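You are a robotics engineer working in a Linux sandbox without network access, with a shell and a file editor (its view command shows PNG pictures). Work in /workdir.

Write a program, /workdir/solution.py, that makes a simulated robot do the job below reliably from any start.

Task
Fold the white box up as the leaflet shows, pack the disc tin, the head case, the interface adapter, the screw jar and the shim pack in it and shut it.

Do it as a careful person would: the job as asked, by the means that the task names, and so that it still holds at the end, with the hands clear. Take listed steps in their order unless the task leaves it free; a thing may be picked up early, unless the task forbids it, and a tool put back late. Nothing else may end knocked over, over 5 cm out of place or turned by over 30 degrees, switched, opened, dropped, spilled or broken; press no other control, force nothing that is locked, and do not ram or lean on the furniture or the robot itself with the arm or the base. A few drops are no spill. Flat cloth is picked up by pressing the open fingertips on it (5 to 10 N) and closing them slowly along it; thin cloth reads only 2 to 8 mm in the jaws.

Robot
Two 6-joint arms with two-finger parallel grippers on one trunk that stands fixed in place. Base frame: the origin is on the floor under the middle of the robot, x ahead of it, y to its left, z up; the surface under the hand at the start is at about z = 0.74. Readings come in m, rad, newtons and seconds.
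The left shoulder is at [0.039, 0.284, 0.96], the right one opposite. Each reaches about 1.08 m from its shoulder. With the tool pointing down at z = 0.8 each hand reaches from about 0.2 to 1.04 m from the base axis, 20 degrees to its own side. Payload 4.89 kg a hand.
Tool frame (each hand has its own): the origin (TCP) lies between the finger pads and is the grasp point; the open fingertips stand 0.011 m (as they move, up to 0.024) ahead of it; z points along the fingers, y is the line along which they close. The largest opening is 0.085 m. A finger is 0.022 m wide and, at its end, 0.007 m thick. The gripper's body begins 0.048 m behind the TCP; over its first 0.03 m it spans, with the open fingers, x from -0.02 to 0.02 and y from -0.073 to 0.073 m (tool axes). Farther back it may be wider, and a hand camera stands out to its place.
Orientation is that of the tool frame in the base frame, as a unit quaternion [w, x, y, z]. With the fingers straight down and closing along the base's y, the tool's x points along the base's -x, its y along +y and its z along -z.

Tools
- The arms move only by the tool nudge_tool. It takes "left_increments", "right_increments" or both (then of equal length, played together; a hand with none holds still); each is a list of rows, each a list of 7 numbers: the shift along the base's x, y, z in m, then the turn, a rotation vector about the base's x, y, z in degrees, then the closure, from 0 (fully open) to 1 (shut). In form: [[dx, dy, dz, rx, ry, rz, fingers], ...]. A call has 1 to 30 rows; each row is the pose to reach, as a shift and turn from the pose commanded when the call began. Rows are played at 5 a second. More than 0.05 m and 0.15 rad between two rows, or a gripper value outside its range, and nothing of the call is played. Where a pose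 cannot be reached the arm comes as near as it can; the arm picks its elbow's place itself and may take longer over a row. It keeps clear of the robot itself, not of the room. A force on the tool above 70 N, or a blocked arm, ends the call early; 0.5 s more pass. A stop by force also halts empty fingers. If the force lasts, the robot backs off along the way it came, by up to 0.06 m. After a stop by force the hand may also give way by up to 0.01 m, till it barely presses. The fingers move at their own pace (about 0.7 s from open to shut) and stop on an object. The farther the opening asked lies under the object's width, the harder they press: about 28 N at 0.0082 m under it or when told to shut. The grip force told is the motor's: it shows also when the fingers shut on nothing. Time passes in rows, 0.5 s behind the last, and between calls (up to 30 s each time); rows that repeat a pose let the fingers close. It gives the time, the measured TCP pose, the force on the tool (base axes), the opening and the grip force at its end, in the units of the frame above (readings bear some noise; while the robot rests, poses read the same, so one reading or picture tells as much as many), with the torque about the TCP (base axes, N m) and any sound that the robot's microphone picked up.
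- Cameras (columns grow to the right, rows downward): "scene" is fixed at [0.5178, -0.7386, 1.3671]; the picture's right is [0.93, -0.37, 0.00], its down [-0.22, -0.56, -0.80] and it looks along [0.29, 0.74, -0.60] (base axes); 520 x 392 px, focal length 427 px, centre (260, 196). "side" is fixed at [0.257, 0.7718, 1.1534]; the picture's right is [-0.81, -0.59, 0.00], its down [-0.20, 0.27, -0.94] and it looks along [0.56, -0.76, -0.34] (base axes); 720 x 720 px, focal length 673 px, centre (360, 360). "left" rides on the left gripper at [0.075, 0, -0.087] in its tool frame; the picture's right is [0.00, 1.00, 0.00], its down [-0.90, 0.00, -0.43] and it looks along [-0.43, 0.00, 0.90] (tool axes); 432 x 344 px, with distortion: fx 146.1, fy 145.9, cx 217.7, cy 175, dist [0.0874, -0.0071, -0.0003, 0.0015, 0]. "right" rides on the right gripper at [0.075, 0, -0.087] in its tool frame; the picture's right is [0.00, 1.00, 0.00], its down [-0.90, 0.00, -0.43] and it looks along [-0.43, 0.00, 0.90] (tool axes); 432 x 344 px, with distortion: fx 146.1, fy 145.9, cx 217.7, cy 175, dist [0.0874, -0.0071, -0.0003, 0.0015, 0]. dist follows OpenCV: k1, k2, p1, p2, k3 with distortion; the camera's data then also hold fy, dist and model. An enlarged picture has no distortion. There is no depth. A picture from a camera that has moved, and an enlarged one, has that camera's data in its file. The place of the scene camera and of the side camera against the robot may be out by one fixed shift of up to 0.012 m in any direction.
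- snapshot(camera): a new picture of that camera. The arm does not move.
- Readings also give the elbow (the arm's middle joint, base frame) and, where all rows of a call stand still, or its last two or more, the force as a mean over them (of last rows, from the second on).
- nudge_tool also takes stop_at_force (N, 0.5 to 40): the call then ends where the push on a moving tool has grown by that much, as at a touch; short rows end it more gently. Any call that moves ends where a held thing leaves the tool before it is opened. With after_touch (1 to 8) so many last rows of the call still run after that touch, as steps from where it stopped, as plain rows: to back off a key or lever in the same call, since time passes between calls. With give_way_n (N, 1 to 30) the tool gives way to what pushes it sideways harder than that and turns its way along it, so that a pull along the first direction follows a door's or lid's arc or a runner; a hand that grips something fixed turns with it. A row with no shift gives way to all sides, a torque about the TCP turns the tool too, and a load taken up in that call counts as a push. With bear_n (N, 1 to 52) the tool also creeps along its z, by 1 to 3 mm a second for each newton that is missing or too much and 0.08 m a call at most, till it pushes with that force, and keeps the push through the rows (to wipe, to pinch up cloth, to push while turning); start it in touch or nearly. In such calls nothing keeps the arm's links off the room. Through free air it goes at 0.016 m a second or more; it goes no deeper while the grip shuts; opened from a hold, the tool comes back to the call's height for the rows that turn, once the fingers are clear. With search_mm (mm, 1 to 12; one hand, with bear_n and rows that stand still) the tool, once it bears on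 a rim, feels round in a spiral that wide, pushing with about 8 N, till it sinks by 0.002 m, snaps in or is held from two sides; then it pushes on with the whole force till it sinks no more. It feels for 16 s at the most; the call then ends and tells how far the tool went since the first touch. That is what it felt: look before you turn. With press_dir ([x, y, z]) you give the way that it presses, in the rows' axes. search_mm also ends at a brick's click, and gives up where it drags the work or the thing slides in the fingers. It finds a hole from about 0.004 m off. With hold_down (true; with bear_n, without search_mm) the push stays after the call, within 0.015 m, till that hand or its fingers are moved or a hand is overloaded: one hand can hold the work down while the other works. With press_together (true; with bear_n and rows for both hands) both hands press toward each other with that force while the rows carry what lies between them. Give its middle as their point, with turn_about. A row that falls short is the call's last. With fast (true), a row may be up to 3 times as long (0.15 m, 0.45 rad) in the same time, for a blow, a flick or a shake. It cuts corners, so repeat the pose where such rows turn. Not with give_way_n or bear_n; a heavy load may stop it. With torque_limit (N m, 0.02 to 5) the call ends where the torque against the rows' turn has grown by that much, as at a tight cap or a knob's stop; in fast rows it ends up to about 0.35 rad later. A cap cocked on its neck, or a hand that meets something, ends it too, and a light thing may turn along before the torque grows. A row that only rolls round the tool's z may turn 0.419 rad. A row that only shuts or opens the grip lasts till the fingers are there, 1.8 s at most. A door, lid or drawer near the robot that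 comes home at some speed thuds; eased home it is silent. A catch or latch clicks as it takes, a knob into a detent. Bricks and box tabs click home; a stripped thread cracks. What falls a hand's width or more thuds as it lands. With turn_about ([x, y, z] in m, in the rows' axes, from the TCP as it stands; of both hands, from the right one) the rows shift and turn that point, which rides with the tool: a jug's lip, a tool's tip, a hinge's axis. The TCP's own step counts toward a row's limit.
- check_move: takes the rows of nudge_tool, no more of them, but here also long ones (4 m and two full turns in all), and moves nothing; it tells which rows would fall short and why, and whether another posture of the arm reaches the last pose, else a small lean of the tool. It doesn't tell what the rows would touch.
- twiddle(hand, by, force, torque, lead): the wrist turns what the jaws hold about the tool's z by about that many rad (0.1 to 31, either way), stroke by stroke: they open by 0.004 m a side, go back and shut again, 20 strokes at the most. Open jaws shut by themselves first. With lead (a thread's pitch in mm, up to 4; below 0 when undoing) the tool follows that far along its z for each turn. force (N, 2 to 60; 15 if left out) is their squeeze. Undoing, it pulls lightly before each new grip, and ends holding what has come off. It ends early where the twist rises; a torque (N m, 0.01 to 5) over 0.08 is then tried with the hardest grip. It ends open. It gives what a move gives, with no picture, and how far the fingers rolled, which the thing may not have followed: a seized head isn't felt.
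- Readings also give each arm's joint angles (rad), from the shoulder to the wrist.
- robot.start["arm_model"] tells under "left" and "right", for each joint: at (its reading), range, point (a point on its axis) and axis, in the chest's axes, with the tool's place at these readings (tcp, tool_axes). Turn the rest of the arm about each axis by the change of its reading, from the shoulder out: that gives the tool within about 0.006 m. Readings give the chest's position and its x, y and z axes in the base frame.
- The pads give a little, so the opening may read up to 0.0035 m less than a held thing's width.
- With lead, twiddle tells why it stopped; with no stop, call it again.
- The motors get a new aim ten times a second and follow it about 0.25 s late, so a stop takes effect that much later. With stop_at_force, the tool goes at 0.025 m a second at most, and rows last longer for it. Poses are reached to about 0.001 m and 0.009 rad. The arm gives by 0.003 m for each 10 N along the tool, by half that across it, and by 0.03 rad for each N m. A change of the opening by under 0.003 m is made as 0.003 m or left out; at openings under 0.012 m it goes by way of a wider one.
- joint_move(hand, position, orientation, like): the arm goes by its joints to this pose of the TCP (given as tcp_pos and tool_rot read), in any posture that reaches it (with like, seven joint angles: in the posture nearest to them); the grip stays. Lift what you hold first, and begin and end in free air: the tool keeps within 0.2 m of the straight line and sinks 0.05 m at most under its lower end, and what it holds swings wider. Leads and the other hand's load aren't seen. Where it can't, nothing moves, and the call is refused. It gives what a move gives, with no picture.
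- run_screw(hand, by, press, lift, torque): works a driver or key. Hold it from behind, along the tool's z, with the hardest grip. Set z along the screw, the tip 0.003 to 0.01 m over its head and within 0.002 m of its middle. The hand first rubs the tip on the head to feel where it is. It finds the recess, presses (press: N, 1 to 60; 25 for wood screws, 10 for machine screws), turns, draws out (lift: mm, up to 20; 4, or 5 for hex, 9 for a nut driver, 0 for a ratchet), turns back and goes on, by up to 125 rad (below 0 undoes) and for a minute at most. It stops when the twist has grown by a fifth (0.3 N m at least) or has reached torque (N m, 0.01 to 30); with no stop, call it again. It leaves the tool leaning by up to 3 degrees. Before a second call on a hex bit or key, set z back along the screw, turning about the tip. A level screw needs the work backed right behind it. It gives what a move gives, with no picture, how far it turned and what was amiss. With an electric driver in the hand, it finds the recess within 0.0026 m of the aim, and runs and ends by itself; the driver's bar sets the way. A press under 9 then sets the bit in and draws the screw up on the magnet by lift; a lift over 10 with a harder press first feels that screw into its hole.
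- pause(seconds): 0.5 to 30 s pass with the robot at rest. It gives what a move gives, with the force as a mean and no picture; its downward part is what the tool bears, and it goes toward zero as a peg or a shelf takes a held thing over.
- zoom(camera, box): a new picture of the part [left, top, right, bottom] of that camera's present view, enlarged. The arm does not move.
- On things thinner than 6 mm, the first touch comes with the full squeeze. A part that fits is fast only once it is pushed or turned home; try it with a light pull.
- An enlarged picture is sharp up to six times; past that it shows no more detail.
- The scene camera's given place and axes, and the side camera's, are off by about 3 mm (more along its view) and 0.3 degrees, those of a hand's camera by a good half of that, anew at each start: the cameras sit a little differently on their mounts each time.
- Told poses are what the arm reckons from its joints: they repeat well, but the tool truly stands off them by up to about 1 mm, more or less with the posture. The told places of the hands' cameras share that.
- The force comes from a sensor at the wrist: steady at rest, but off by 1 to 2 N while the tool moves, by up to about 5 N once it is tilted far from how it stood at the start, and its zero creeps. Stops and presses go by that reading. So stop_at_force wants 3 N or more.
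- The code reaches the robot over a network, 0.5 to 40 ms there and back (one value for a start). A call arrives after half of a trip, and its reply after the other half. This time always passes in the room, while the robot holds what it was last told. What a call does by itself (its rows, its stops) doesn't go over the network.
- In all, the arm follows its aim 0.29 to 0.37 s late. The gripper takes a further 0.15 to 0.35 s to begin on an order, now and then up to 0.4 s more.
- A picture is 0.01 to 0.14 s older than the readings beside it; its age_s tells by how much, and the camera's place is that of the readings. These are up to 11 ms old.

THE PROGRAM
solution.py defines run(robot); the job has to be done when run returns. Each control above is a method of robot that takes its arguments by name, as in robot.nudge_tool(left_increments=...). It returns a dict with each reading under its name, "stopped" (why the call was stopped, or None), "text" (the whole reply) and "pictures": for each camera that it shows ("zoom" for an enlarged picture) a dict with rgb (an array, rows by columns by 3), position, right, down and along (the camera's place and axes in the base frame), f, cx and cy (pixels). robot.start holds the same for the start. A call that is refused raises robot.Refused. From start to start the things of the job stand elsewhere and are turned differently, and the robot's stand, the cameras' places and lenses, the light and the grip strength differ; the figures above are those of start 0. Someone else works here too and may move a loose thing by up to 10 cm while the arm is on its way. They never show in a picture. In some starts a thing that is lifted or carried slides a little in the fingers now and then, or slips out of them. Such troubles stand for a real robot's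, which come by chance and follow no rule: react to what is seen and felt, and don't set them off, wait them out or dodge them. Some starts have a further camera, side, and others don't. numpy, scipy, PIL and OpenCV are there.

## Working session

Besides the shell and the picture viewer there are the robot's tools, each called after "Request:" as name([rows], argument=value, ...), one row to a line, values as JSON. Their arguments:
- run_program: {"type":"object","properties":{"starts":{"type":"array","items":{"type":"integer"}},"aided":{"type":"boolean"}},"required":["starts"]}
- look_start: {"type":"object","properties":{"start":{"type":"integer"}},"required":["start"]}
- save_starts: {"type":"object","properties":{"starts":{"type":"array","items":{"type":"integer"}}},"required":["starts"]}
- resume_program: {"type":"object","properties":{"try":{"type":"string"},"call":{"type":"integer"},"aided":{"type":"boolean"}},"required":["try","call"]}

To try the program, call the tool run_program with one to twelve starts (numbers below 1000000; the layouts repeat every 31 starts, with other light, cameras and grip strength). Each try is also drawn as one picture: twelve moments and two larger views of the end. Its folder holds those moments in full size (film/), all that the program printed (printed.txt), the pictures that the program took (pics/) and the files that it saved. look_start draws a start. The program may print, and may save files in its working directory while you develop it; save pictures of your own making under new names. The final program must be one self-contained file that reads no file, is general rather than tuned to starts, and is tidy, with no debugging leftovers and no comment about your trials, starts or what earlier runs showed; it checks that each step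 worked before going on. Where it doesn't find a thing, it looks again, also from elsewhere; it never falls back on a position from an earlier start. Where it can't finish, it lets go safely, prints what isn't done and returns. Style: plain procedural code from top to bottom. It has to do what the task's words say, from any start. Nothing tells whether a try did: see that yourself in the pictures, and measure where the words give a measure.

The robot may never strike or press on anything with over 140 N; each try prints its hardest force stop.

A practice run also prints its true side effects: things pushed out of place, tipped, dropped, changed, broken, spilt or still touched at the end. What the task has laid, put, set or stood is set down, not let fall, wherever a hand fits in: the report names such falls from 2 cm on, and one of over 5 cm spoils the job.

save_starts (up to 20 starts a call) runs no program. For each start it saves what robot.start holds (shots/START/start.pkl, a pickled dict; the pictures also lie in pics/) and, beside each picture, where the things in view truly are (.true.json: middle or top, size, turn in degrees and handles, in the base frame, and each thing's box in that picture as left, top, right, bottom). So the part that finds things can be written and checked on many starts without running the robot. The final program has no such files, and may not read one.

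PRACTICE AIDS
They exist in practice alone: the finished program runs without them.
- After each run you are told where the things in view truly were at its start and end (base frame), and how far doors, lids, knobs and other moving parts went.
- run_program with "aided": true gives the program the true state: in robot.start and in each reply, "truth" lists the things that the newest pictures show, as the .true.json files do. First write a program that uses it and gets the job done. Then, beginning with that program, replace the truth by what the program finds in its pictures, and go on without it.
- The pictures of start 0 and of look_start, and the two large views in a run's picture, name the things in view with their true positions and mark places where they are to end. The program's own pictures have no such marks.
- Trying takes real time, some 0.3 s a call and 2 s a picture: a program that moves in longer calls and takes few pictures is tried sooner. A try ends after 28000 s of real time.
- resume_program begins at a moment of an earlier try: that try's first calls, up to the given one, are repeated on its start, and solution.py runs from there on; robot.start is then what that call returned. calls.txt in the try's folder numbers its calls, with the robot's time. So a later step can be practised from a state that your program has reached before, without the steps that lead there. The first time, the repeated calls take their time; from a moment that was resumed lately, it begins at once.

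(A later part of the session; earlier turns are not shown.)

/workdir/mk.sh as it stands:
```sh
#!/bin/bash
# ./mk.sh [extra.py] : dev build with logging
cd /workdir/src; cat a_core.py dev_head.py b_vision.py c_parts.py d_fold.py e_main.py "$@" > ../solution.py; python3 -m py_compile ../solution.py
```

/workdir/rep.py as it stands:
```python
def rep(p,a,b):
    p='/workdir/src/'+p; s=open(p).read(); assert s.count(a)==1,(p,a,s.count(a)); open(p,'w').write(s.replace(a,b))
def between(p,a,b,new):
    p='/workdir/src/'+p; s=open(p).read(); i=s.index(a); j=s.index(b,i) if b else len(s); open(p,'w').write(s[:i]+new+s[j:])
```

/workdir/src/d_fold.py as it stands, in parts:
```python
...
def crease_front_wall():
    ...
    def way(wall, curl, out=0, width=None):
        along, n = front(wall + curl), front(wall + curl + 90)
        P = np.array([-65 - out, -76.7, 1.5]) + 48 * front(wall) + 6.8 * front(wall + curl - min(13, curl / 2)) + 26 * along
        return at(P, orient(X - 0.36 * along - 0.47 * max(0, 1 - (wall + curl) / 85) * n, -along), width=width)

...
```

```bash
cd /workdir && grep -h "^survey" runs/04[24]*/log.txt | awk '{print $(NF-1),$NF}' | sort | uniq -c | head -20; python3 - <<'EOF'
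from rep import *
rep('d_fold.py','min(13, curl / 2)','min(27, curl / 3)')
EOF
./mk.sh
```

```text
      1 -0. 579.5]
      1 -0. 579.9]
      2 -0. 580.2]
      1 -0. 580.5]
      2 -0. 580.6]
      1 -0. 580.7]
      2 -0. 580.8]
      3 -0. 581.]
      3 0. 579.1]
      2 0. 579.3]
      1 0. 579.7]
      1 0. 579.]
      1 0. 580.3]
      2 0. 580.7]
      1 0. 580.]
      2 0. 581.1]
      1 0. 581.8]
      9 0. 581.]
      1 0. 582.4]
      2 0. 582.7]
```

Request:
run_program(starts=[39,42,44,46,47,49,50,52], aided=true)

```text
start 39: the program ran to its end; ended at 769 s after 454 calls; force stops 0; side effects: none; picture: runs/045_start39/film.png
truly, at the start (base frame, m): white box middle [0.767, -0.06, 0.741], turned -14.0 degrees; disc tin middle [0.687, 0.351, 0.748], turned 140.0 degrees; white box inside top [0.767, -0.058, 0.743], turned -14.0 degrees; head case middle [0.877, 0.428, 0.749], turned -38.0 degrees; interface adapter middle [1.01, -0.269, 0.748], turned 13.0 degrees; screw jar middle [1.004, -0.186, 0.75], turned -167.0 degrees; shim pack middle [0.683, -0.369, 0.748], turned -22.0 degrees; white box left front ear middle [0.635, -0.132, 0.741], turned to -0.0 degrees (shut 90.0, open 0.0); white box inner wall middle [0.729, -0.21, 0.741], turned to 0.0 degrees (shut 90.0, open 0.0); white box wall top middle [0.736, -0.184, 0.741], turned to -0.0 degrees (shut 90.0, open 0.0); white box front wall middle [0.742, -0.158, 0.741], turned to -0.0 degrees (shut 90.0, open 0.0); white box left side middle [0.66, -0.033, 0.741], turned to 0.0 degrees (shut 90.0, open 0.0); white box right front ear middle [0.849, -0.186, 0.741], turned to -0.0 degrees (shut 90.0, open 0.0); white box left lid wing middle [0.718, 0.158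, 0.741], turned to 0.0 degrees (shut 90.0, open 0.0); white box left back ear middle [0.684, 0.064, 0.741], turned to 0.0 degrees (shut 90.0, open 0.0); white box right side middle [0.874, -0.087, 0.741], turned to 0.0 degrees (shut 90.0, open 0.0)
truly, at the end (base frame, m): white box middle [0.697, -0.007, 0.741], turned -1.0 degrees; disc tin middle [0.664, -0.028, 0.751], turned -121.0 degrees; white box inside top [0.697, -0.005, 0.743], turned -1.0 degrees; head case middle [0.735, -0.039, 0.752], turned -1.0 degrees; interface adapter middle [0.746, 0.022, 0.751], turned 89.0 degrees; screw jar middle [0.652, 0.021, 0.753], turned -98.0 degrees; shim pack middle [0.699, 0.023, 0.751], turned 90.0 degrees; white box left front ear middle [0.639, -0.079, 0.766], turned to 89.6 degrees (shut 90.0, open 0.0); white box wall top middle [0.696, -0.08, 0.79], turned to 89.5 degrees (shut 90.0, open 0.0); white box front wall middle [0.696, -0.083, 0.766], turned to 89.4 degrees (shut 90.0, open 0.0); white box left back ear middle [0.638, 0.064, 0.765], turned to 97.2 degrees (shut 90.0, open 0.0); white box inner wall middle [0.696, -0.076, 0.766], turned to 89.7 degrees (shut 90.0, open 0.0); white box lid flap middle [0.696, -0.07, 0.764], turned to 96.7 degrees (shut 90.0, open 0.0); white box back wall middle [0.698, 0.07, 0.766], turned to 90.7 degrees (shut 90.0, open 0.0); white box right front ear middle [0.754, -0.081, 0.766], turned to 89.6 degrees (shut 90.0, open 0.0)
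truly, parts that move: white box left front ear turns from 90 (shut) to 0 (open) degrees: -0 at the start, -3.2 to 146.9 on the way, 89.6 at the end; white box inner wall turns from 90 (shut) to 0 (open) degrees: 0 at the start, -0.2 to 108.5 on the way, 89.7 at the end; white box wall top turns from 90 (shut) to 0 (open) degrees: -0 at the start, -0 to 125 on the way, 89.5 at the end; white box front wall turns from 90 (shut) to 0 (open) degrees: -0 at the start, -0 to 90.6 on the way, 89.4 at the end; white box left side turns from 90 (shut) to 0 (open) degrees: 0 at the start, 0 to 136 on the way, 90 at the end; white box right front ear turns from 90 (shut) to 0 (open) degrees: -0 at the start, -5.3 to 145.6 on the way, 89.6 at the end; white box left lid wing turns from 90 (shut) to 0 (open) degrees: 0 at the start, -7.2 to 93.8 on the way, 87.8 at the end; white box left back ear turns from 90 (shut) to 0 (open) degrees: 0 at the start, -3.1 to 166.5 on the way, 97.2 at the end

start 42: the program ran to its end; ended at 357 s after 250 calls; force stops 0; side effects: kit box front is still touched; kit box inner is still touched; picture: runs/045_start42/film.png
truly, at the start (base frame, m): white box middle [0.815, -0.089, 0.741], turned 33.0 degrees; disc tin middle [0.828, 0.233, 0.748], turned -26.0 degrees; white box inside top [0.815, -0.088, 0.743], turned 33.0 degrees; head case middle [0.946, 0.068, 0.749], turned -62.0 degrees; interface adapter middle [0.715, -0.453, 0.748], turned 18.0 degrees; screw jar middle [0.659, -0.293, 0.75], turned 123.0 degrees; shim pack middle [0.87, -0.423, 0.748], turned -16.0 degrees; white box left lid wing middle [0.623, 0.024, 0.741], turned to 0.0 degrees (shut 90.0, open 0.0); white box lid flap middle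 [0.66, 0.152, 0.741], turned to 0.0 degrees (shut 90.0, open 0.0); white box lid middle [0.709, 0.076, 0.741], turned to 0.0 degrees (shut 90.0, open 0.0); white box left front ear middle [0.778, -0.235, 0.741], turned to -0.0 degrees (shut 90.0, open 0.0); white box left back ear middle [0.668, -0.065, 0.741], turned to 0.0 degrees (shut 90.0, open 0.0); white box back wall middle [0.761, -0.004, 0.741], turned to -0.0 degrees (shut 90.0, open 0.0); white box left side middle [0.722, -0.149, 0.741], turned to 0.0 degrees (shut 90.0, open 0.0); white box right lid wing middle [0.792, 0.133, 0.741], turned to 0.0 degrees (shut 90.0, open 0.0); white box inner wall middle [0.9, -0.219, 0.741], turned to 0.0 degrees (shut 90.0, open 0.0)
truly, at the end (base frame, m): white box middle [0.561, -0.359, 0.926], turned 0.0 degrees; disc tin middle [0.761, 0.387, 0.748], turned -9.0 degrees; white box inside top [0.561, -0.357, 0.927], turned 0.0 degrees; head case middle [0.847, 0.344, 0.749], turned -90.0 degrees; interface adapter middle [0.715, -0.453, 0.748], turned 18.0 degrees; screw jar middle [0.659, -0.293, 0.75], turned 123.0 degrees; shim pack middle [0.87, -0.423, 0.748], turned -16.0 degrees; white box inner wall middle [0.561, -0.393, 1.0], turned to 85.9 degrees (shut 90.0, open 0.0); white box wall top middle [0.56, -0.414, 1.012], turned to 29.6 degrees (shut 90.0, open 0.0); white box front wall middle [0.561, -0.421, 0.986], turned to 74.0 degrees (shut 90.0, open 0.0); white box left front ear middle [0.502, -0.412, 0.984], turned to 87.5 degrees (shut 90.0, open 0.0); white box right front ear middle [0.62, -0.412, 0.985], turned to 87.5 degrees (shut 90.0, open 0.0); white box left side middle [0.473, -0.348, 0.947], turned to 85.8 degrees (shut 90.0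, open 0.0); white box right side middle [0.649, -0.348, 0.949], turned to 85.8 degrees (shut 90.0, open 0.0); white box left back ear middle [0.5, -0.285, 0.915], turned to 96.3 degrees (shut 90.0, open 0.0); white box right back ear middle [0.623, -0.284, 0.916], turned to 94.0 degrees (shut 90.0, open 0.0)
truly, parts that move: white box left lid wing turns from 90 (shut) to 0 (open) degrees: 0 at the start, 0 to 0.1 on the way, 0.1 at the end; white box lid flap turns from 90 (shut) to 0 (open) degrees: 0 at the start, -0.1 to 0.2 on the way, 0.2 at the end; white box lid turns from 90 (shut) to 0 (open) degrees: 0 at the start, -1.7 to 1.1 on the way, -1.7 at the end; white box left front ear turns from 90 (shut) to 0 (open) degrees: -0 at the start, -3.3 to 146.9 on the way, 87.5 at the end; white box left back ear turns from 90 (shut) to 0 (open) degrees: 0 at the start, -3.3 to 165.8 on the way, 96.3 at the end; white box back wall turns from 90 (shut) to 0 (open) degrees: -0 at the start, -3.6 to 0.2 on the way, -3.6 at the end; white box left side turns from 90 (shut) to 0 (open) degrees: 0 at the start, -0.1 to 136.1 on the way, 85.8 at the end; white box right lid wing turns from 90 (shut) to 0 (open) degrees: 0 at the start, 0 to 0 on the way, 0 at the end
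Stopped: the box was lost from sight. Not done: fold the box, pack the screw jar, pack the shim pack, pack the interface adapter, pack the disc tin, pack the head case, shut the box.

start 44: the program ran to its end; ended at 750 s after 469 calls; force stops 0; side effects: none; picture: runs/045_start44/film.png
truly, at the start (base frame, m): white box middle [0.798, 0.004, 0.741], turned -13.0 degrees; disc tin middle [0.863, 0.392, 0.748], turned -70.0 degrees; white box inside top [0.799, 0.006, 0.743], turned -13.0 degrees; head case middle [0.676, 0.203, 0.749], turned -146.0 degrees; interface adapter middle [0.808, -0.273, 0.748], turned 32.0 degrees; screw jar middle [0.74, -0.213, 0.75], turned -174.0 degrees; shim pack middle [0.86, -0.347, 0.748], turned -61.0 degrees; white box left lid wing middle [0.744, 0.22, 0.741], turned to 0.0 degrees (shut 90.0, open 0.0); white box left front ear middle [0.668, -0.072, 0.741], turned to -0.0 degrees (shut 90.0, open 0.0); white box left back ear middle [0.712, 0.126, 0.741], turned to 0.0 degrees (shut 90.0, open 0.0); white box inner wall middle [0.765, -0.147, 0.741], turned to 0.0 degrees (shut 90.0, open 0.0); white box wall top middle [0.771, -0.121, 0.741], turned to -0.0 degrees (shut 90.0, open 0.0); white box lid middle [0.841, 0.196, 0.741], turned to 0.0 degrees (shut 90.0, open 0.0); white box lid flap middle [0.861, 0.284, 0.741], turned to 0.0 degrees (shut 90.0, open 0.0); white box front wall middle [0.777, -0.094, 0.741], turned to -0.0 degrees (shut 90.0, open 0.0); white box left side middle [0.69, 0.028, 0.741], turned to 0.0 degrees (shut 90.0, open 0.0)
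truly, at the end (base frame, m): white box middle [0.747, -0.009, 0.741], turned 0.0 degrees; disc tin middle [0.711, -0.033, 0.751], turned 21.0 degrees; white box inside top [0.747, -0.007, 0.743], turned 0.0 degrees; head case middle [0.785, -0.041, 0.752], turned -1.0 degrees; interface adapter middle [0.795, 0.02, 0.751], turned 90.0 degrees; screw jar middle [0.701, 0.02, 0.753], turned -106.0 degrees; shim pack middle [0.748, 0.02, 0.751], turned 91.0 degrees; white box left front ear middle [0.69, -0.083, 0.766], turned to 89.6 degrees (shut 90.0, open 0.0); white box wall top middle [0.747, -0.082, 0.79], turned to 90.2 degrees (shut 90.0, open 0.0); white box left back ear middle [0.687, 0.061, 0.766], turned to 96.2 degrees (shut 90.0, open 0.0); white box front wall middle [0.747, -0.086, 0.766], turned to 89.4 degrees (shut 90.0, open 0.0); white box inner wall middle [0.747, -0.079, 0.766], turned to 88.9 degrees (shut 90.0, open 0.0); white box lid flap middle [0.747, -0.072, 0.764], turned to 97.4 degrees (shut 90.0, open 0.0); white box back wall middle [0.746, 0.067, 0.766], turned to 90.7 degrees (shut 90.0, open 0.0)
truly, parts that move: white box left lid wing turns from 90 (shut) to 0 (open) degrees: 0 at the start, -7.8 to 94.4 on the way, 87.8 at the end; white box left front ear turns from 90 (shut) to 0 (open) degrees: -0 at the start, -5.7 to 147.5 on the way, 89.6 at the end; white box left back ear turns from 90 (shut) to 0 (open) degrees: 0 at the start, -5.6 to 164.6 on the way, 96.2 at the end; white box inner wall turns from 90 (shut) to 0 (open) degrees: 0 at the start, -0.4 to 109 on the way, 88.9 at the end; white box wall top turns from 90 (shut) to 0 (open) degrees: -0 at the start, -0 to 119.4 on the way, 90.2 at the end; white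 box lid turns from 90 (shut) to 0 (open) degrees: 0 at the start, -1.3 to 91.7 on the way, 91.7 at the end; white box lid flap turns from 90 (shut) to 0 (open) degrees: 0 at the start, -0.1 to 164.5 on the way, 97.4 at the end; white box front wall turns from 90 (shut) to 0 (open) degrees: -0 at the start, -0 to 90.1 on the way, 89.4 at the end

start 46: the program ran to its end; ended at 727 s after 422 calls; force stops 0; side effects: none; picture: runs/045_start46/film.png
truly, at the start (base frame, m): white box middle [0.82, -0.133, 0.741], turned 1.0 degrees; disc tin middle [0.725, 0.357, 0.748], turned 4.0 degrees; white box inside top [0.82, -0.131, 0.743], turned 1.0 degrees; head case middle [0.875, 0.404, 0.749], turned 98.0 degrees; interface adapter middle [0.638, 0.059, 0.748], turned -77.0 degrees; screw jar middle [0.675, -0.361, 0.75], turned 124.0 degrees; shim pack middle [0.963, -0.306, 0.748], turned -142.0 degrees; white box left lid wing middle [0.715, 0.064, 0.741], turned to 0.0 degrees (shut 90.0, open 0.0); white box left front ear middle [0.711, -0.238, 0.741], turned to -0.0 degrees (shut 90.0, open 0.0); white box left side middle [0.709, -0.135, 0.741], turned to 0.0 degrees (shut 90.0, open 0.0); white box left back ear middle [0.707, -0.035, 0.741], turned to 0.0 degrees (shut 90.0, open 0.0); white box lid flap middle [0.814, 0.154, 0.741], turned to 0.0 degrees (shut 90.0, open 0.0); white box inner wall middle [0.823, -0.288, 0.741], turned to 0.0 degrees (shut 90.0, open 0.0); white box wall top middle [0.822, -0.261, 0.741], turned to -0.0 degrees (shut 90.0, open 0.0); white box front wall middle [0.821, -0.234, 0.741], turned to -0.0 degrees (shut 90.0, open 0.0); white box lid middle [0.816, 0.063, 0.741], turned to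 0.0 degrees (shut 90.0, open 0.0)
truly, at the end (base frame, m): white box middle [0.702, -0.01, 0.741], turned -1.0 degrees; disc tin middle [0.667, -0.033, 0.751], turned 95.0 degrees; white box inside top [0.702, -0.008, 0.743], turned -1.0 degrees; head case middle [0.74, -0.044, 0.752], turned 178.0 degrees; interface adapter middle [0.751, 0.017, 0.751], turned 89.0 degrees; screw jar middle [0.658, 0.02, 0.753], turned -152.0 degrees; shim pack middle [0.704, 0.019, 0.751], turned -91.0 degrees; white box left front ear middle [0.643, -0.082, 0.766], turned to 89.6 degrees (shut 90.0, open 0.0); white box wall top middle [0.701, -0.083, 0.79], turned to 90.1 degrees (shut 90.0, open 0.0); white box front wall middle [0.701, -0.086, 0.766], turned to 89.4 degrees (shut 90.0, open 0.0); white box left back ear middle [0.644, 0.062, 0.765], turned to 96.1 degrees (shut 90.0, open 0.0); white box inner wall middle [0.701, -0.079, 0.766], turned to 89.0 degrees (shut 90.0, open 0.0); white box lid flap middle [0.701, -0.073, 0.763], turned to 97.3 degrees (shut 90.0, open 0.0); white box back wall middle [0.704, 0.067, 0.766], turned to 90.7 degrees (shut 90.0, open 0.0); white box right front ear middle [0.758, -0.084, 0.766], turned to 89.6 degrees (shut 90.0, open 0.0)
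truly, parts that move: white box left lid wing turns from 90 (shut) to 0 (open) degrees: 0 at the start, -7.4 to 94.5 on the way, 87.8 at the end; white box left front ear turns from 90 (shut) to 0 (open) degrees: -0 at the start, -5.2 to 148.3 on the way, 89.6 at the end; white box left side turns from 90 (shut) to 0 (open) degrees: 0 at the start, 0 to 137 on the way, 89.9 at the end; white box left back ear turns from 90 (shut) to 0 (open) degrees: 0 at the start, -5.2 to 164.4 on the way, 96.1 at the end; white box lid flap turns from 90 (shut) to 0 (open) degrees: 0 at the start, 0 to 164.4 on the way, 97.3 at the end; white box inner wall turns from 90 (shut) to 0 (open) degrees: 0 at the start, -0.4 to 108.9 on the way, 89 at the end; white box wall top turns from 90 (shut) to 0 (open) degrees: -0 at the start, -0 to 121 on the way, 90.1 at the end; white box front wall turns from 90 (shut) to 0 (open) degrees: -0 at the start, -0 to 90.6 on the way, 89.4 at the end

start 47: the program ran to its end; ended at 851 s after 581 calls; force stops 0; side effects: none; picture: runs/045_start47/film.png
truly, at the start (base frame, m): white box middle [0.82, 0.006, 0.741], turned 10.0 degrees; disc tin middle [0.719, 0.375, 0.748], turned 39.0 degrees; white box inside top [0.82, 0.008, 0.743], turned 10.0 degrees; head case middle [0.834, 0.415, 0.749], turned -157.0 degrees; interface adapter middle [0.982, -0.255, 0.748], turned -51.0 degrees; screw jar middle [0.878, -0.317, 0.75], turned -51.0 degrees; shim pack middle [0.731, -0.227, 0.748], turned 157.0 degrees; white box left lid wing middle [0.687, 0.186, 0.741], turned to 0.0 degrees (shut 90.0, open 0.0); white box lid flap middle [0.771, 0.289, 0.741], turned to 0.0 degrees (shut 90.0, open 0.0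); white box lid middle [0.787, 0.2, 0.741], turned to 0.0 degrees (shut 90.0, open 0.0); white box left back ear middle [0.694, 0.086, 0.741], turned to 0.0 degrees (shut 90.0, open 0.0); white box back wall middle [0.803, 0.106, 0.741], turned to -0.0 degrees (shut 90.0, open 0.0); white box right lid wing middle [0.885, 0.22, 0.741], turned to 0.0 degrees (shut 90.0, open 0.0); white box left side middle [0.711, -0.013, 0.741], turned to 0.0 degrees (shut 90.0, open 0.0); white box right back ear middle [0.912, 0.124, 0.741], turned to 0.0 degrees (shut 90.0, open 0.0); white box right side middle [0.929, 0.025, 0.741], turned to 0.0 degrees (shut 90.0, open 0.0)
truly, at the end (base frame, m): white box middle [0.753, -0.008, 0.741], turned 0.0 degrees; disc tin middle [0.718, -0.031, 0.751], turned -176.0 degrees; white box inside top [0.753, -0.006, 0.743], turned 0.0 degrees; head case middle [0.793, -0.039, 0.752], turned -1.0 degrees; interface adapter middle [0.799, 0.02, 0.751], turned 90.0 degrees; screw jar middle [0.706, 0.022, 0.753], turned 31.0 degrees; shim pack middle [0.754, 0.021, 0.751], turned -90.0 degrees; white box left front ear middle [0.696, -0.081, 0.765], turned to 89.6 degrees (shut 90.0, open 0.0); white box wall top middle [0.753, -0.081, 0.789], turned to 90.8 degrees (shut 90.0, open 0.0); white box left back ear middle [0.694, 0.063, 0.765], turned to 96.0 degrees (shut 90.0, open 0.0); white box front wall middle [0.753, -0.085, 0.766], turned to 89.4 degrees (shut 90.0, open 0.0); white box inner wall middle [0.753, -0.077, 0.766], turned to 88.3 degrees (shut 90.0, open 0.0); white box lid flap middle [0.753, -0.072, 0.763], turned to 95.9 degrees (shut 90.0, open 0.0); white box back wall middle [0.754, 0.069, 0.766], turned to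 90.7 degrees (shut 90.0, open 0.0)
truly, parts that move: white box left lid wing turns from 90 (shut) to 0 (open) degrees: 0 at the start, -7.3 to 94.8 on the way, 87.8 at the end; white box lid flap turns from 90 (shut) to 0 (open) degrees: 0 at the start, 0 to 162.1 on the way, 95.9 at the end; white box lid turns from 90 (shut) to 0 (open) degrees: 0 at the start, -1.4 to 92 on the way, 92 at the end; white box left back ear turns from 90 (shut) to 0 (open) degrees: 0 at the start, -5.7 to 164.3 on the way, 96 at the end; white box back wall turns from 90 (shut) to 0 (open) degrees: -0 at the start, -0.6 to 90.7 on the way, 90.7 at the end; white box right lid wing turns from 90 (shut) to 0 (open) degrees: 0 at the start, -1.3 to 91 on the way, 87.8 at the end; white box left side turns from 90 (shut) to 0 (open) degrees: 0 at the start, -0.1 to 137.3 on the way, 90.2 at the end; white box right back ear turns from 90 (shut) to 0 (open) degrees: 0 at the start, -5 to 165.5 on the way, 96.7 at the end

start 49: the program ran to its end; ended at 740 s after 449 calls; force stops 0; side effects: none; picture: runs/045_start49/film.png
truly, at the start (base frame, m): white box middle [0.752, -0.113, 0.741], turned -9.0 degrees; disc tin middle [0.692, 0.337, 0.748], turned 54.0 degrees; white box inside top [0.752, -0.111, 0.743], turned -9.0 degrees; head case middle [0.629, 0.065, 0.749], turned 32.0 degrees; interface adapter middle [0.934, -0.258, 0.748], turned 69.0 degrees; screw jar middle [0.703, -0.369, 0.75], turned 75.0 degrees; shim pack middle [1.062, -0.312, 0.748], turned 128.0 degrees; white box left lid wing middle [0.684, 0.1, 0.741], turned to 0.0 degrees (shut 90.0, open 0.0); white box lid flap middle [0.796, 0.171, 0.741], turned to 0.0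 degrees (shut 90.0, open 0.0); white box lid middle [0.782, 0.081, 0.741], turned to 0.0 degrees (shut 90.0, open 0.0); white box left back ear middle [0.658, 0.003, 0.741], turned to 0.0 degrees (shut 90.0, open 0.0); white box left front ear middle [0.627, -0.197, 0.741], turned to -0.0 degrees (shut 90.0, open 0.0); white box back wall middle [0.768, -0.013, 0.741], turned to -0.0 degrees (shut 90.0, open 0.0); white box inner wall middle [0.728, -0.266, 0.741], turned to 0.0 degrees (shut 90.0, open 0.0); white box right lid wing middle [0.882, 0.069, 0.741], turned to 0.0 degrees (shut 90.0, open 0.0); white box wall top middle [0.732, -0.239, 0.741], turned to -0.0 degrees (shut 90.0, open 0.0)
truly, at the end (base frame, m): white box middle [0.698, -0.007, 0.741], turned -1.0 degrees; disc tin middle [0.661, -0.031, 0.751], turned 153.0 degrees; white box inside top [0.698, -0.006, 0.743], turned -1.0 degrees; head case middle [0.734, -0.042, 0.752], turned 179.0 degrees; interface adapter middle [0.745, 0.021, 0.751], turned 90.0 degrees; screw jar middle [0.652, 0.023, 0.753], turned 159.0 degrees; shim pack middle [0.698, 0.022, 0.751], turned 90.0 degrees; white box left front ear middle [0.64, -0.08, 0.766], turned to 89.6 degrees (shut 90.0, open 0.0); white box wall top middle [0.697, -0.081, 0.79], turned to 90.3 degrees (shut 90.0, open 0.0); white box front wall middle [0.697, -0.084, 0.766], turned to 89.4 degrees (shut 90.0, open 0.0); white box left back ear middle [0.639, 0.064, 0.766], turned to 95.4 degrees (shut 90.0, open 0.0); white box inner wall middle [0.697, -0.077, 0.766], turned to 88.8 degrees (shut 90.0, open 0.0); white box lid flap middle [0.697, -0.071, 0.763], turned to 96.1 degrees (shut 90.0, open 0.0); white box back wall middle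 [0.698, 0.069, 0.766], turned to 90.7 degrees (shut 90.0, open 0.0); white box right front ear middle [0.754, -0.081, 0.766], turned to 89.6 degrees (shut 90.0, open 0.0)
truly, parts that move: white box left lid wing turns from 90 (shut) to 0 (open) degrees: 0 at the start, -7.8 to 94.2 on the way, 87.8 at the end; white box lid flap turns from 90 (shut) to 0 (open) degrees: 0 at the start, 0 to 162.5 on the way, 96.1 at the end; white box lid turns from 90 (shut) to 0 (open) degrees: 0 at the start, -1.4 to 92.1 on the way, 92.1 at the end; white box left back ear turns from 90 (shut) to 0 (open) degrees: 0 at the start, -6.7 to 163.6 on the way, 95.4 at the end; white box left front ear turns from 90 (shut) to 0 (open) degrees: -0 at the start, -6.7 to 148.2 on the way, 89.6 at the end; white box back wall turns from 90 (shut) to 0 (open) degrees: -0 at the start, -0.9 to 90.7 on the way, 90.7 at the end; white box inner wall turns from 90 (shut) to 0 (open) degrees: 0 at the start, -0.5 to 109.3 on the way, 88.8 at the end; white box right lid wing turns from 90 (shut) to 0 (open) degrees: 0 at the start, -1.3 to 94 on the way, 87.8 at the end

start 50: the program ran to its end; ended at 371 s after 240 calls; force stops 0; side effects: kit box front is still touched; kit box inner is still touched; picture: runs/045_start50/film.png
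truly, at the start (base frame, m): white box middle [0.773, 0.017, 0.741], turned -38.0 degrees; disc tin middle [0.72, 0.355, 0.748], turned -46.0 degrees; white box inside top [0.774, 0.018, 0.743], turned -38.0 degrees; head case middle [0.728, 0.254, 0.749], turned -94.0 degrees; interface adapter middle [0.982, -0.092, 0.748], turned 157.0 degrees; screw jar middle [0.707, -0.29, 0.75], turned 79.0 degrees; shim pack middle [0.818, -0.325, 0.748], turned -172.0 degrees; white box left back ear middle [0.746, 0.164, 0.741], turned to 0.0 degrees (shut 90.0, open 0.0); white box left lid wing middle [0.814, 0.236, 0.741], turned to 0.0 degrees (shut 90.0, open 0.0); white box left side middle [0.685, 0.084, 0.741], turned to 0.0 degrees (shut 90.0, open 0.0); white box inner wall middle [0.678, -0.106, 0.741], turned to 0.0 degrees (shut 90.0, open 0.0); white box wall top middle [0.695, -0.085, 0.741], turned to -0.0 degrees (shut 90.0, open 0.0); white box front wall middle [0.711, -0.063, 0.741], turned to -0.0 degrees (shut 90.0, open 0.0); white box left front ear middle [0.623, 0.003, 0.741], turned to -0.0 degrees (shut 90.0, open 0.0); white box right front ear middle [0.798, -0.132, 0.741], turned to -0.0 degrees (shut 90.0, open 0.0); white box back wall middle [0.834, 0.097, 0.741], turned to -0.0 degrees (shut 90.0, open 0.0)
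truly, at the end (base frame, m): white box middle [0.559, -0.355, 0.901], turned 0.0 degrees; disc tin middle [0.802, 0.4, 0.748], turned -40.0 degrees; white box inside top [0.559, -0.352, 0.901], turned 0.0 degrees; head case middle [0.712, 0.436, 0.749], turned -90.0 degrees; interface adapter middle [0.738, -0.378, 0.748], turned 180.0 degrees; screw jar middle [0.707, -0.29, 0.75], turned 79.0 degrees; shim pack middle [0.818, -0.325, 0.748], turned -172.0 degrees; white box inner wall middle [0.559, -0.398, 0.995], turned to 80.5 degrees (shut 90.0, open 0.0); white box wall top middle [0.559, -0.422, 0.996], turned to 25.5 degrees (shut 90.0, open 0.0); white box front wall middle [0.559, -0.42, 0.969], turned to 48.1 degrees (shut 90.0, open 0.0); white box right front ear middle [0.62, -0.402, 0.968], turned to 82.6 degrees (shut 90.0, open 0.0); white box left front ear middle [0.497, -0.401, 0.968], turned to 82.2 degrees (shut 90.0, open 0.0); white box right side middle [0.649, -0.342, 0.92], turned to 81.4 degrees (shut 90.0, open 0.0); white box left side middle [0.469, -0.34, 0.92], turned to 80.8 degrees (shut 90.0, open 0.0); white box left back ear middle [0.496, -0.28, 0.884], turned to 95.9 degrees (shut 90.0, open 0.0); white box right back ear middle [0.623, -0.281, 0.883], turned to 93.5 degrees (shut 90.0, open 0.0)
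truly, parts that move: white box left back ear turns from 90 (shut) to 0 (open) degrees: 0 at the start, -4.8 to 165 on the way, 95.9 at the end; white box left lid wing turns from 90 (shut) to 0 (open) degrees: 0 at the start, 0 to 0.1 on the way, 0.1 at the end; white box left side turns from 90 (shut) to 0 (open) degrees: 0 at the start, -0.1 to 136.8 on the way, 80.8 at the end; white box inner wall turns from 90 (shut) to 0 (open) degrees: 0 at the start, -0.8 to 129.8 on the way, 80.5 at the end; white box wall top turns from 90 (shut) to 0 (open) degrees: -0 at the start, -0 to 58.1 on the way, 25.5 at the end; white box front wall turns from 90 (shut) to 0 (open) degrees: -0 at the start, -0 to 90.6 on the way, 48.1 at the end; white box left front ear turns from 90 (shut) to 0 (open) degrees: -0 at the start, -4.8 to 146 on the way, 82.2 at the end; white box right front ear turns from 90 (shut) to 0 (open) degrees: -0 at the start, -6.7 to 147.3 on the way, 82.6 at the end
Stopped: the box was lost from sight. Not done: fold the box, pack the screw jar, pack the shim pack, pack the interface adapter, pack the disc tin, pack the head case, shut the box.

start 52: the program ran to its end; ended at 782 s after 466 calls; force stops 0; side effects: none; picture: runs/045_start52/film.png
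truly, at the start (base frame, m): white box middle [0.82, -0.089, 0.741], turned 19.0 degrees; disc tin middle [0.817, 0.282, 0.748], turned 72.0 degrees; white box inside top [0.819, -0.087, 0.743], turned 19.0 degrees; head case middle [0.691, 0.325, 0.749], turned 49.0 degrees; interface adapter middle [0.682, -0.409, 0.748], turned 148.0 degrees; screw jar middle [0.971, -0.251, 0.75], turned 139.0 degrees; shim pack middle [0.768, -0.347, 0.748], turned 20.0 degrees; white box lid flap middle [0.727, 0.183, 0.741], turned to 0.0 degrees (shut 90.0, open 0.0); white box left front ear middle [0.748, -0.222, 0.741], turned to -0.0 degrees (shut 90.0, open 0.0); white box left side middle [0.715, -0.125, 0.741], turned to 0.0 degrees (shut 90.0, open 0.0); white box left lid wing middle [0.66, 0.067, 0.741], turned to 0.0 degrees (shut 90.0, open 0.0); white box lid middle [0.756, 0.097, 0.741], turned to 0.0 degrees (shut 90.0, open 0.0); white box right lid wing middle [0.85, 0.132, 0.741], turned to 0.0 degrees (shut 90.0, open 0.0); white box left back ear middle [0.683, -0.03, 0.741], turned to 0.0 degrees (shut 90.0, open 0.0); white box front wall middle [0.852, -0.184, 0.741], turned to -0.0 degrees (shut 90.0, open 0.0); white box back wall middle [0.787, 0.006, 0.741], turned to -0.0 degrees (shut 90.0, open 0.0)
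truly, at the end (base frame, m): white box middle [0.702, -0.007, 0.741], turned 1.0 degrees; disc tin middle [0.668, -0.032, 0.751], turned 176.0 degrees; white box inside top [0.702, -0.005, 0.743], turned 1.0 degrees; head case middle [0.741, -0.041, 0.752], turned 180.0 degrees; interface adapter middle [0.749, 0.016, 0.751], turned -89.0 degrees; screw jar middle [0.658, 0.021, 0.753], turned -151.0 degrees; shim pack middle [0.703, 0.021, 0.751], turned 91.0 degrees; white box left front ear middle [0.645, -0.081, 0.766], turned to 89.6 degrees (shut 90.0, open 0.0); white box wall top middle [0.702, -0.081, 0.79], turned to 90.2 degrees (shut 90.0, open 0.0); white box front wall middle [0.702, -0.084, 0.766], turned to 89.4 degrees (shut 90.0, open 0.0); white box left back ear middle [0.641, 0.063, 0.766], turned to 96.4 degrees (shut 90.0, open 0.0); white box inner wall middle [0.702, -0.077, 0.766], turned to 89.0 degrees (shut 90.0, open 0.0); white box lid flap middle [0.702, -0.071, 0.764], turned to 96.2 degrees (shut 90.0, open 0.0); white box back wall middle [0.701, 0.069, 0.766], turned to 90.7 degrees (shut 90.0, open 0.0); white box right front ear middle [0.76, -0.08, 0.766], turned to 89.6 degrees (shut 90.0, open 0.0)
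truly, parts that move: white box lid flap turns from 90 (shut) to 0 (open) degrees: 0 at the start, 0 to 162.5 on the way, 96.2 at the end; white box left front ear turns from 90 (shut) to 0 (open) degrees: -0 at the start, -6.1 to 145.5 on the way, 89.6 at the end; white box left side turns from 90 (shut) to 0 (open) degrees: 0 at the start, -0.1 to 137.5 on the way, 89.9 at the end; white box left lid wing turns from 90 (shut) to 0 (open) degrees: 0 at the start, -7.8 to 95.2 on the way, 87.8 at the end; white box lid turns from 90 (shut) to 0 (open) degrees: 0 at the start, -1.5 to 91.7 on the way, 91.7 at the end; white box right lid wing turns from 90 (shut) to 0 (open) degrees: 0 at the start, -7.8 to 92.5 on the way, 87.8 at the end; white box left back ear turns from 90 (shut) to 0 (open) degrees: 0 at the start, -6.1 to 163.8 on the way, 96.4 at the end; white box front wall turns from 90 (shut) to 0 (open) degrees: -0 at the start, -0.2 to 89.9 on the way, 89.4 at the end
```

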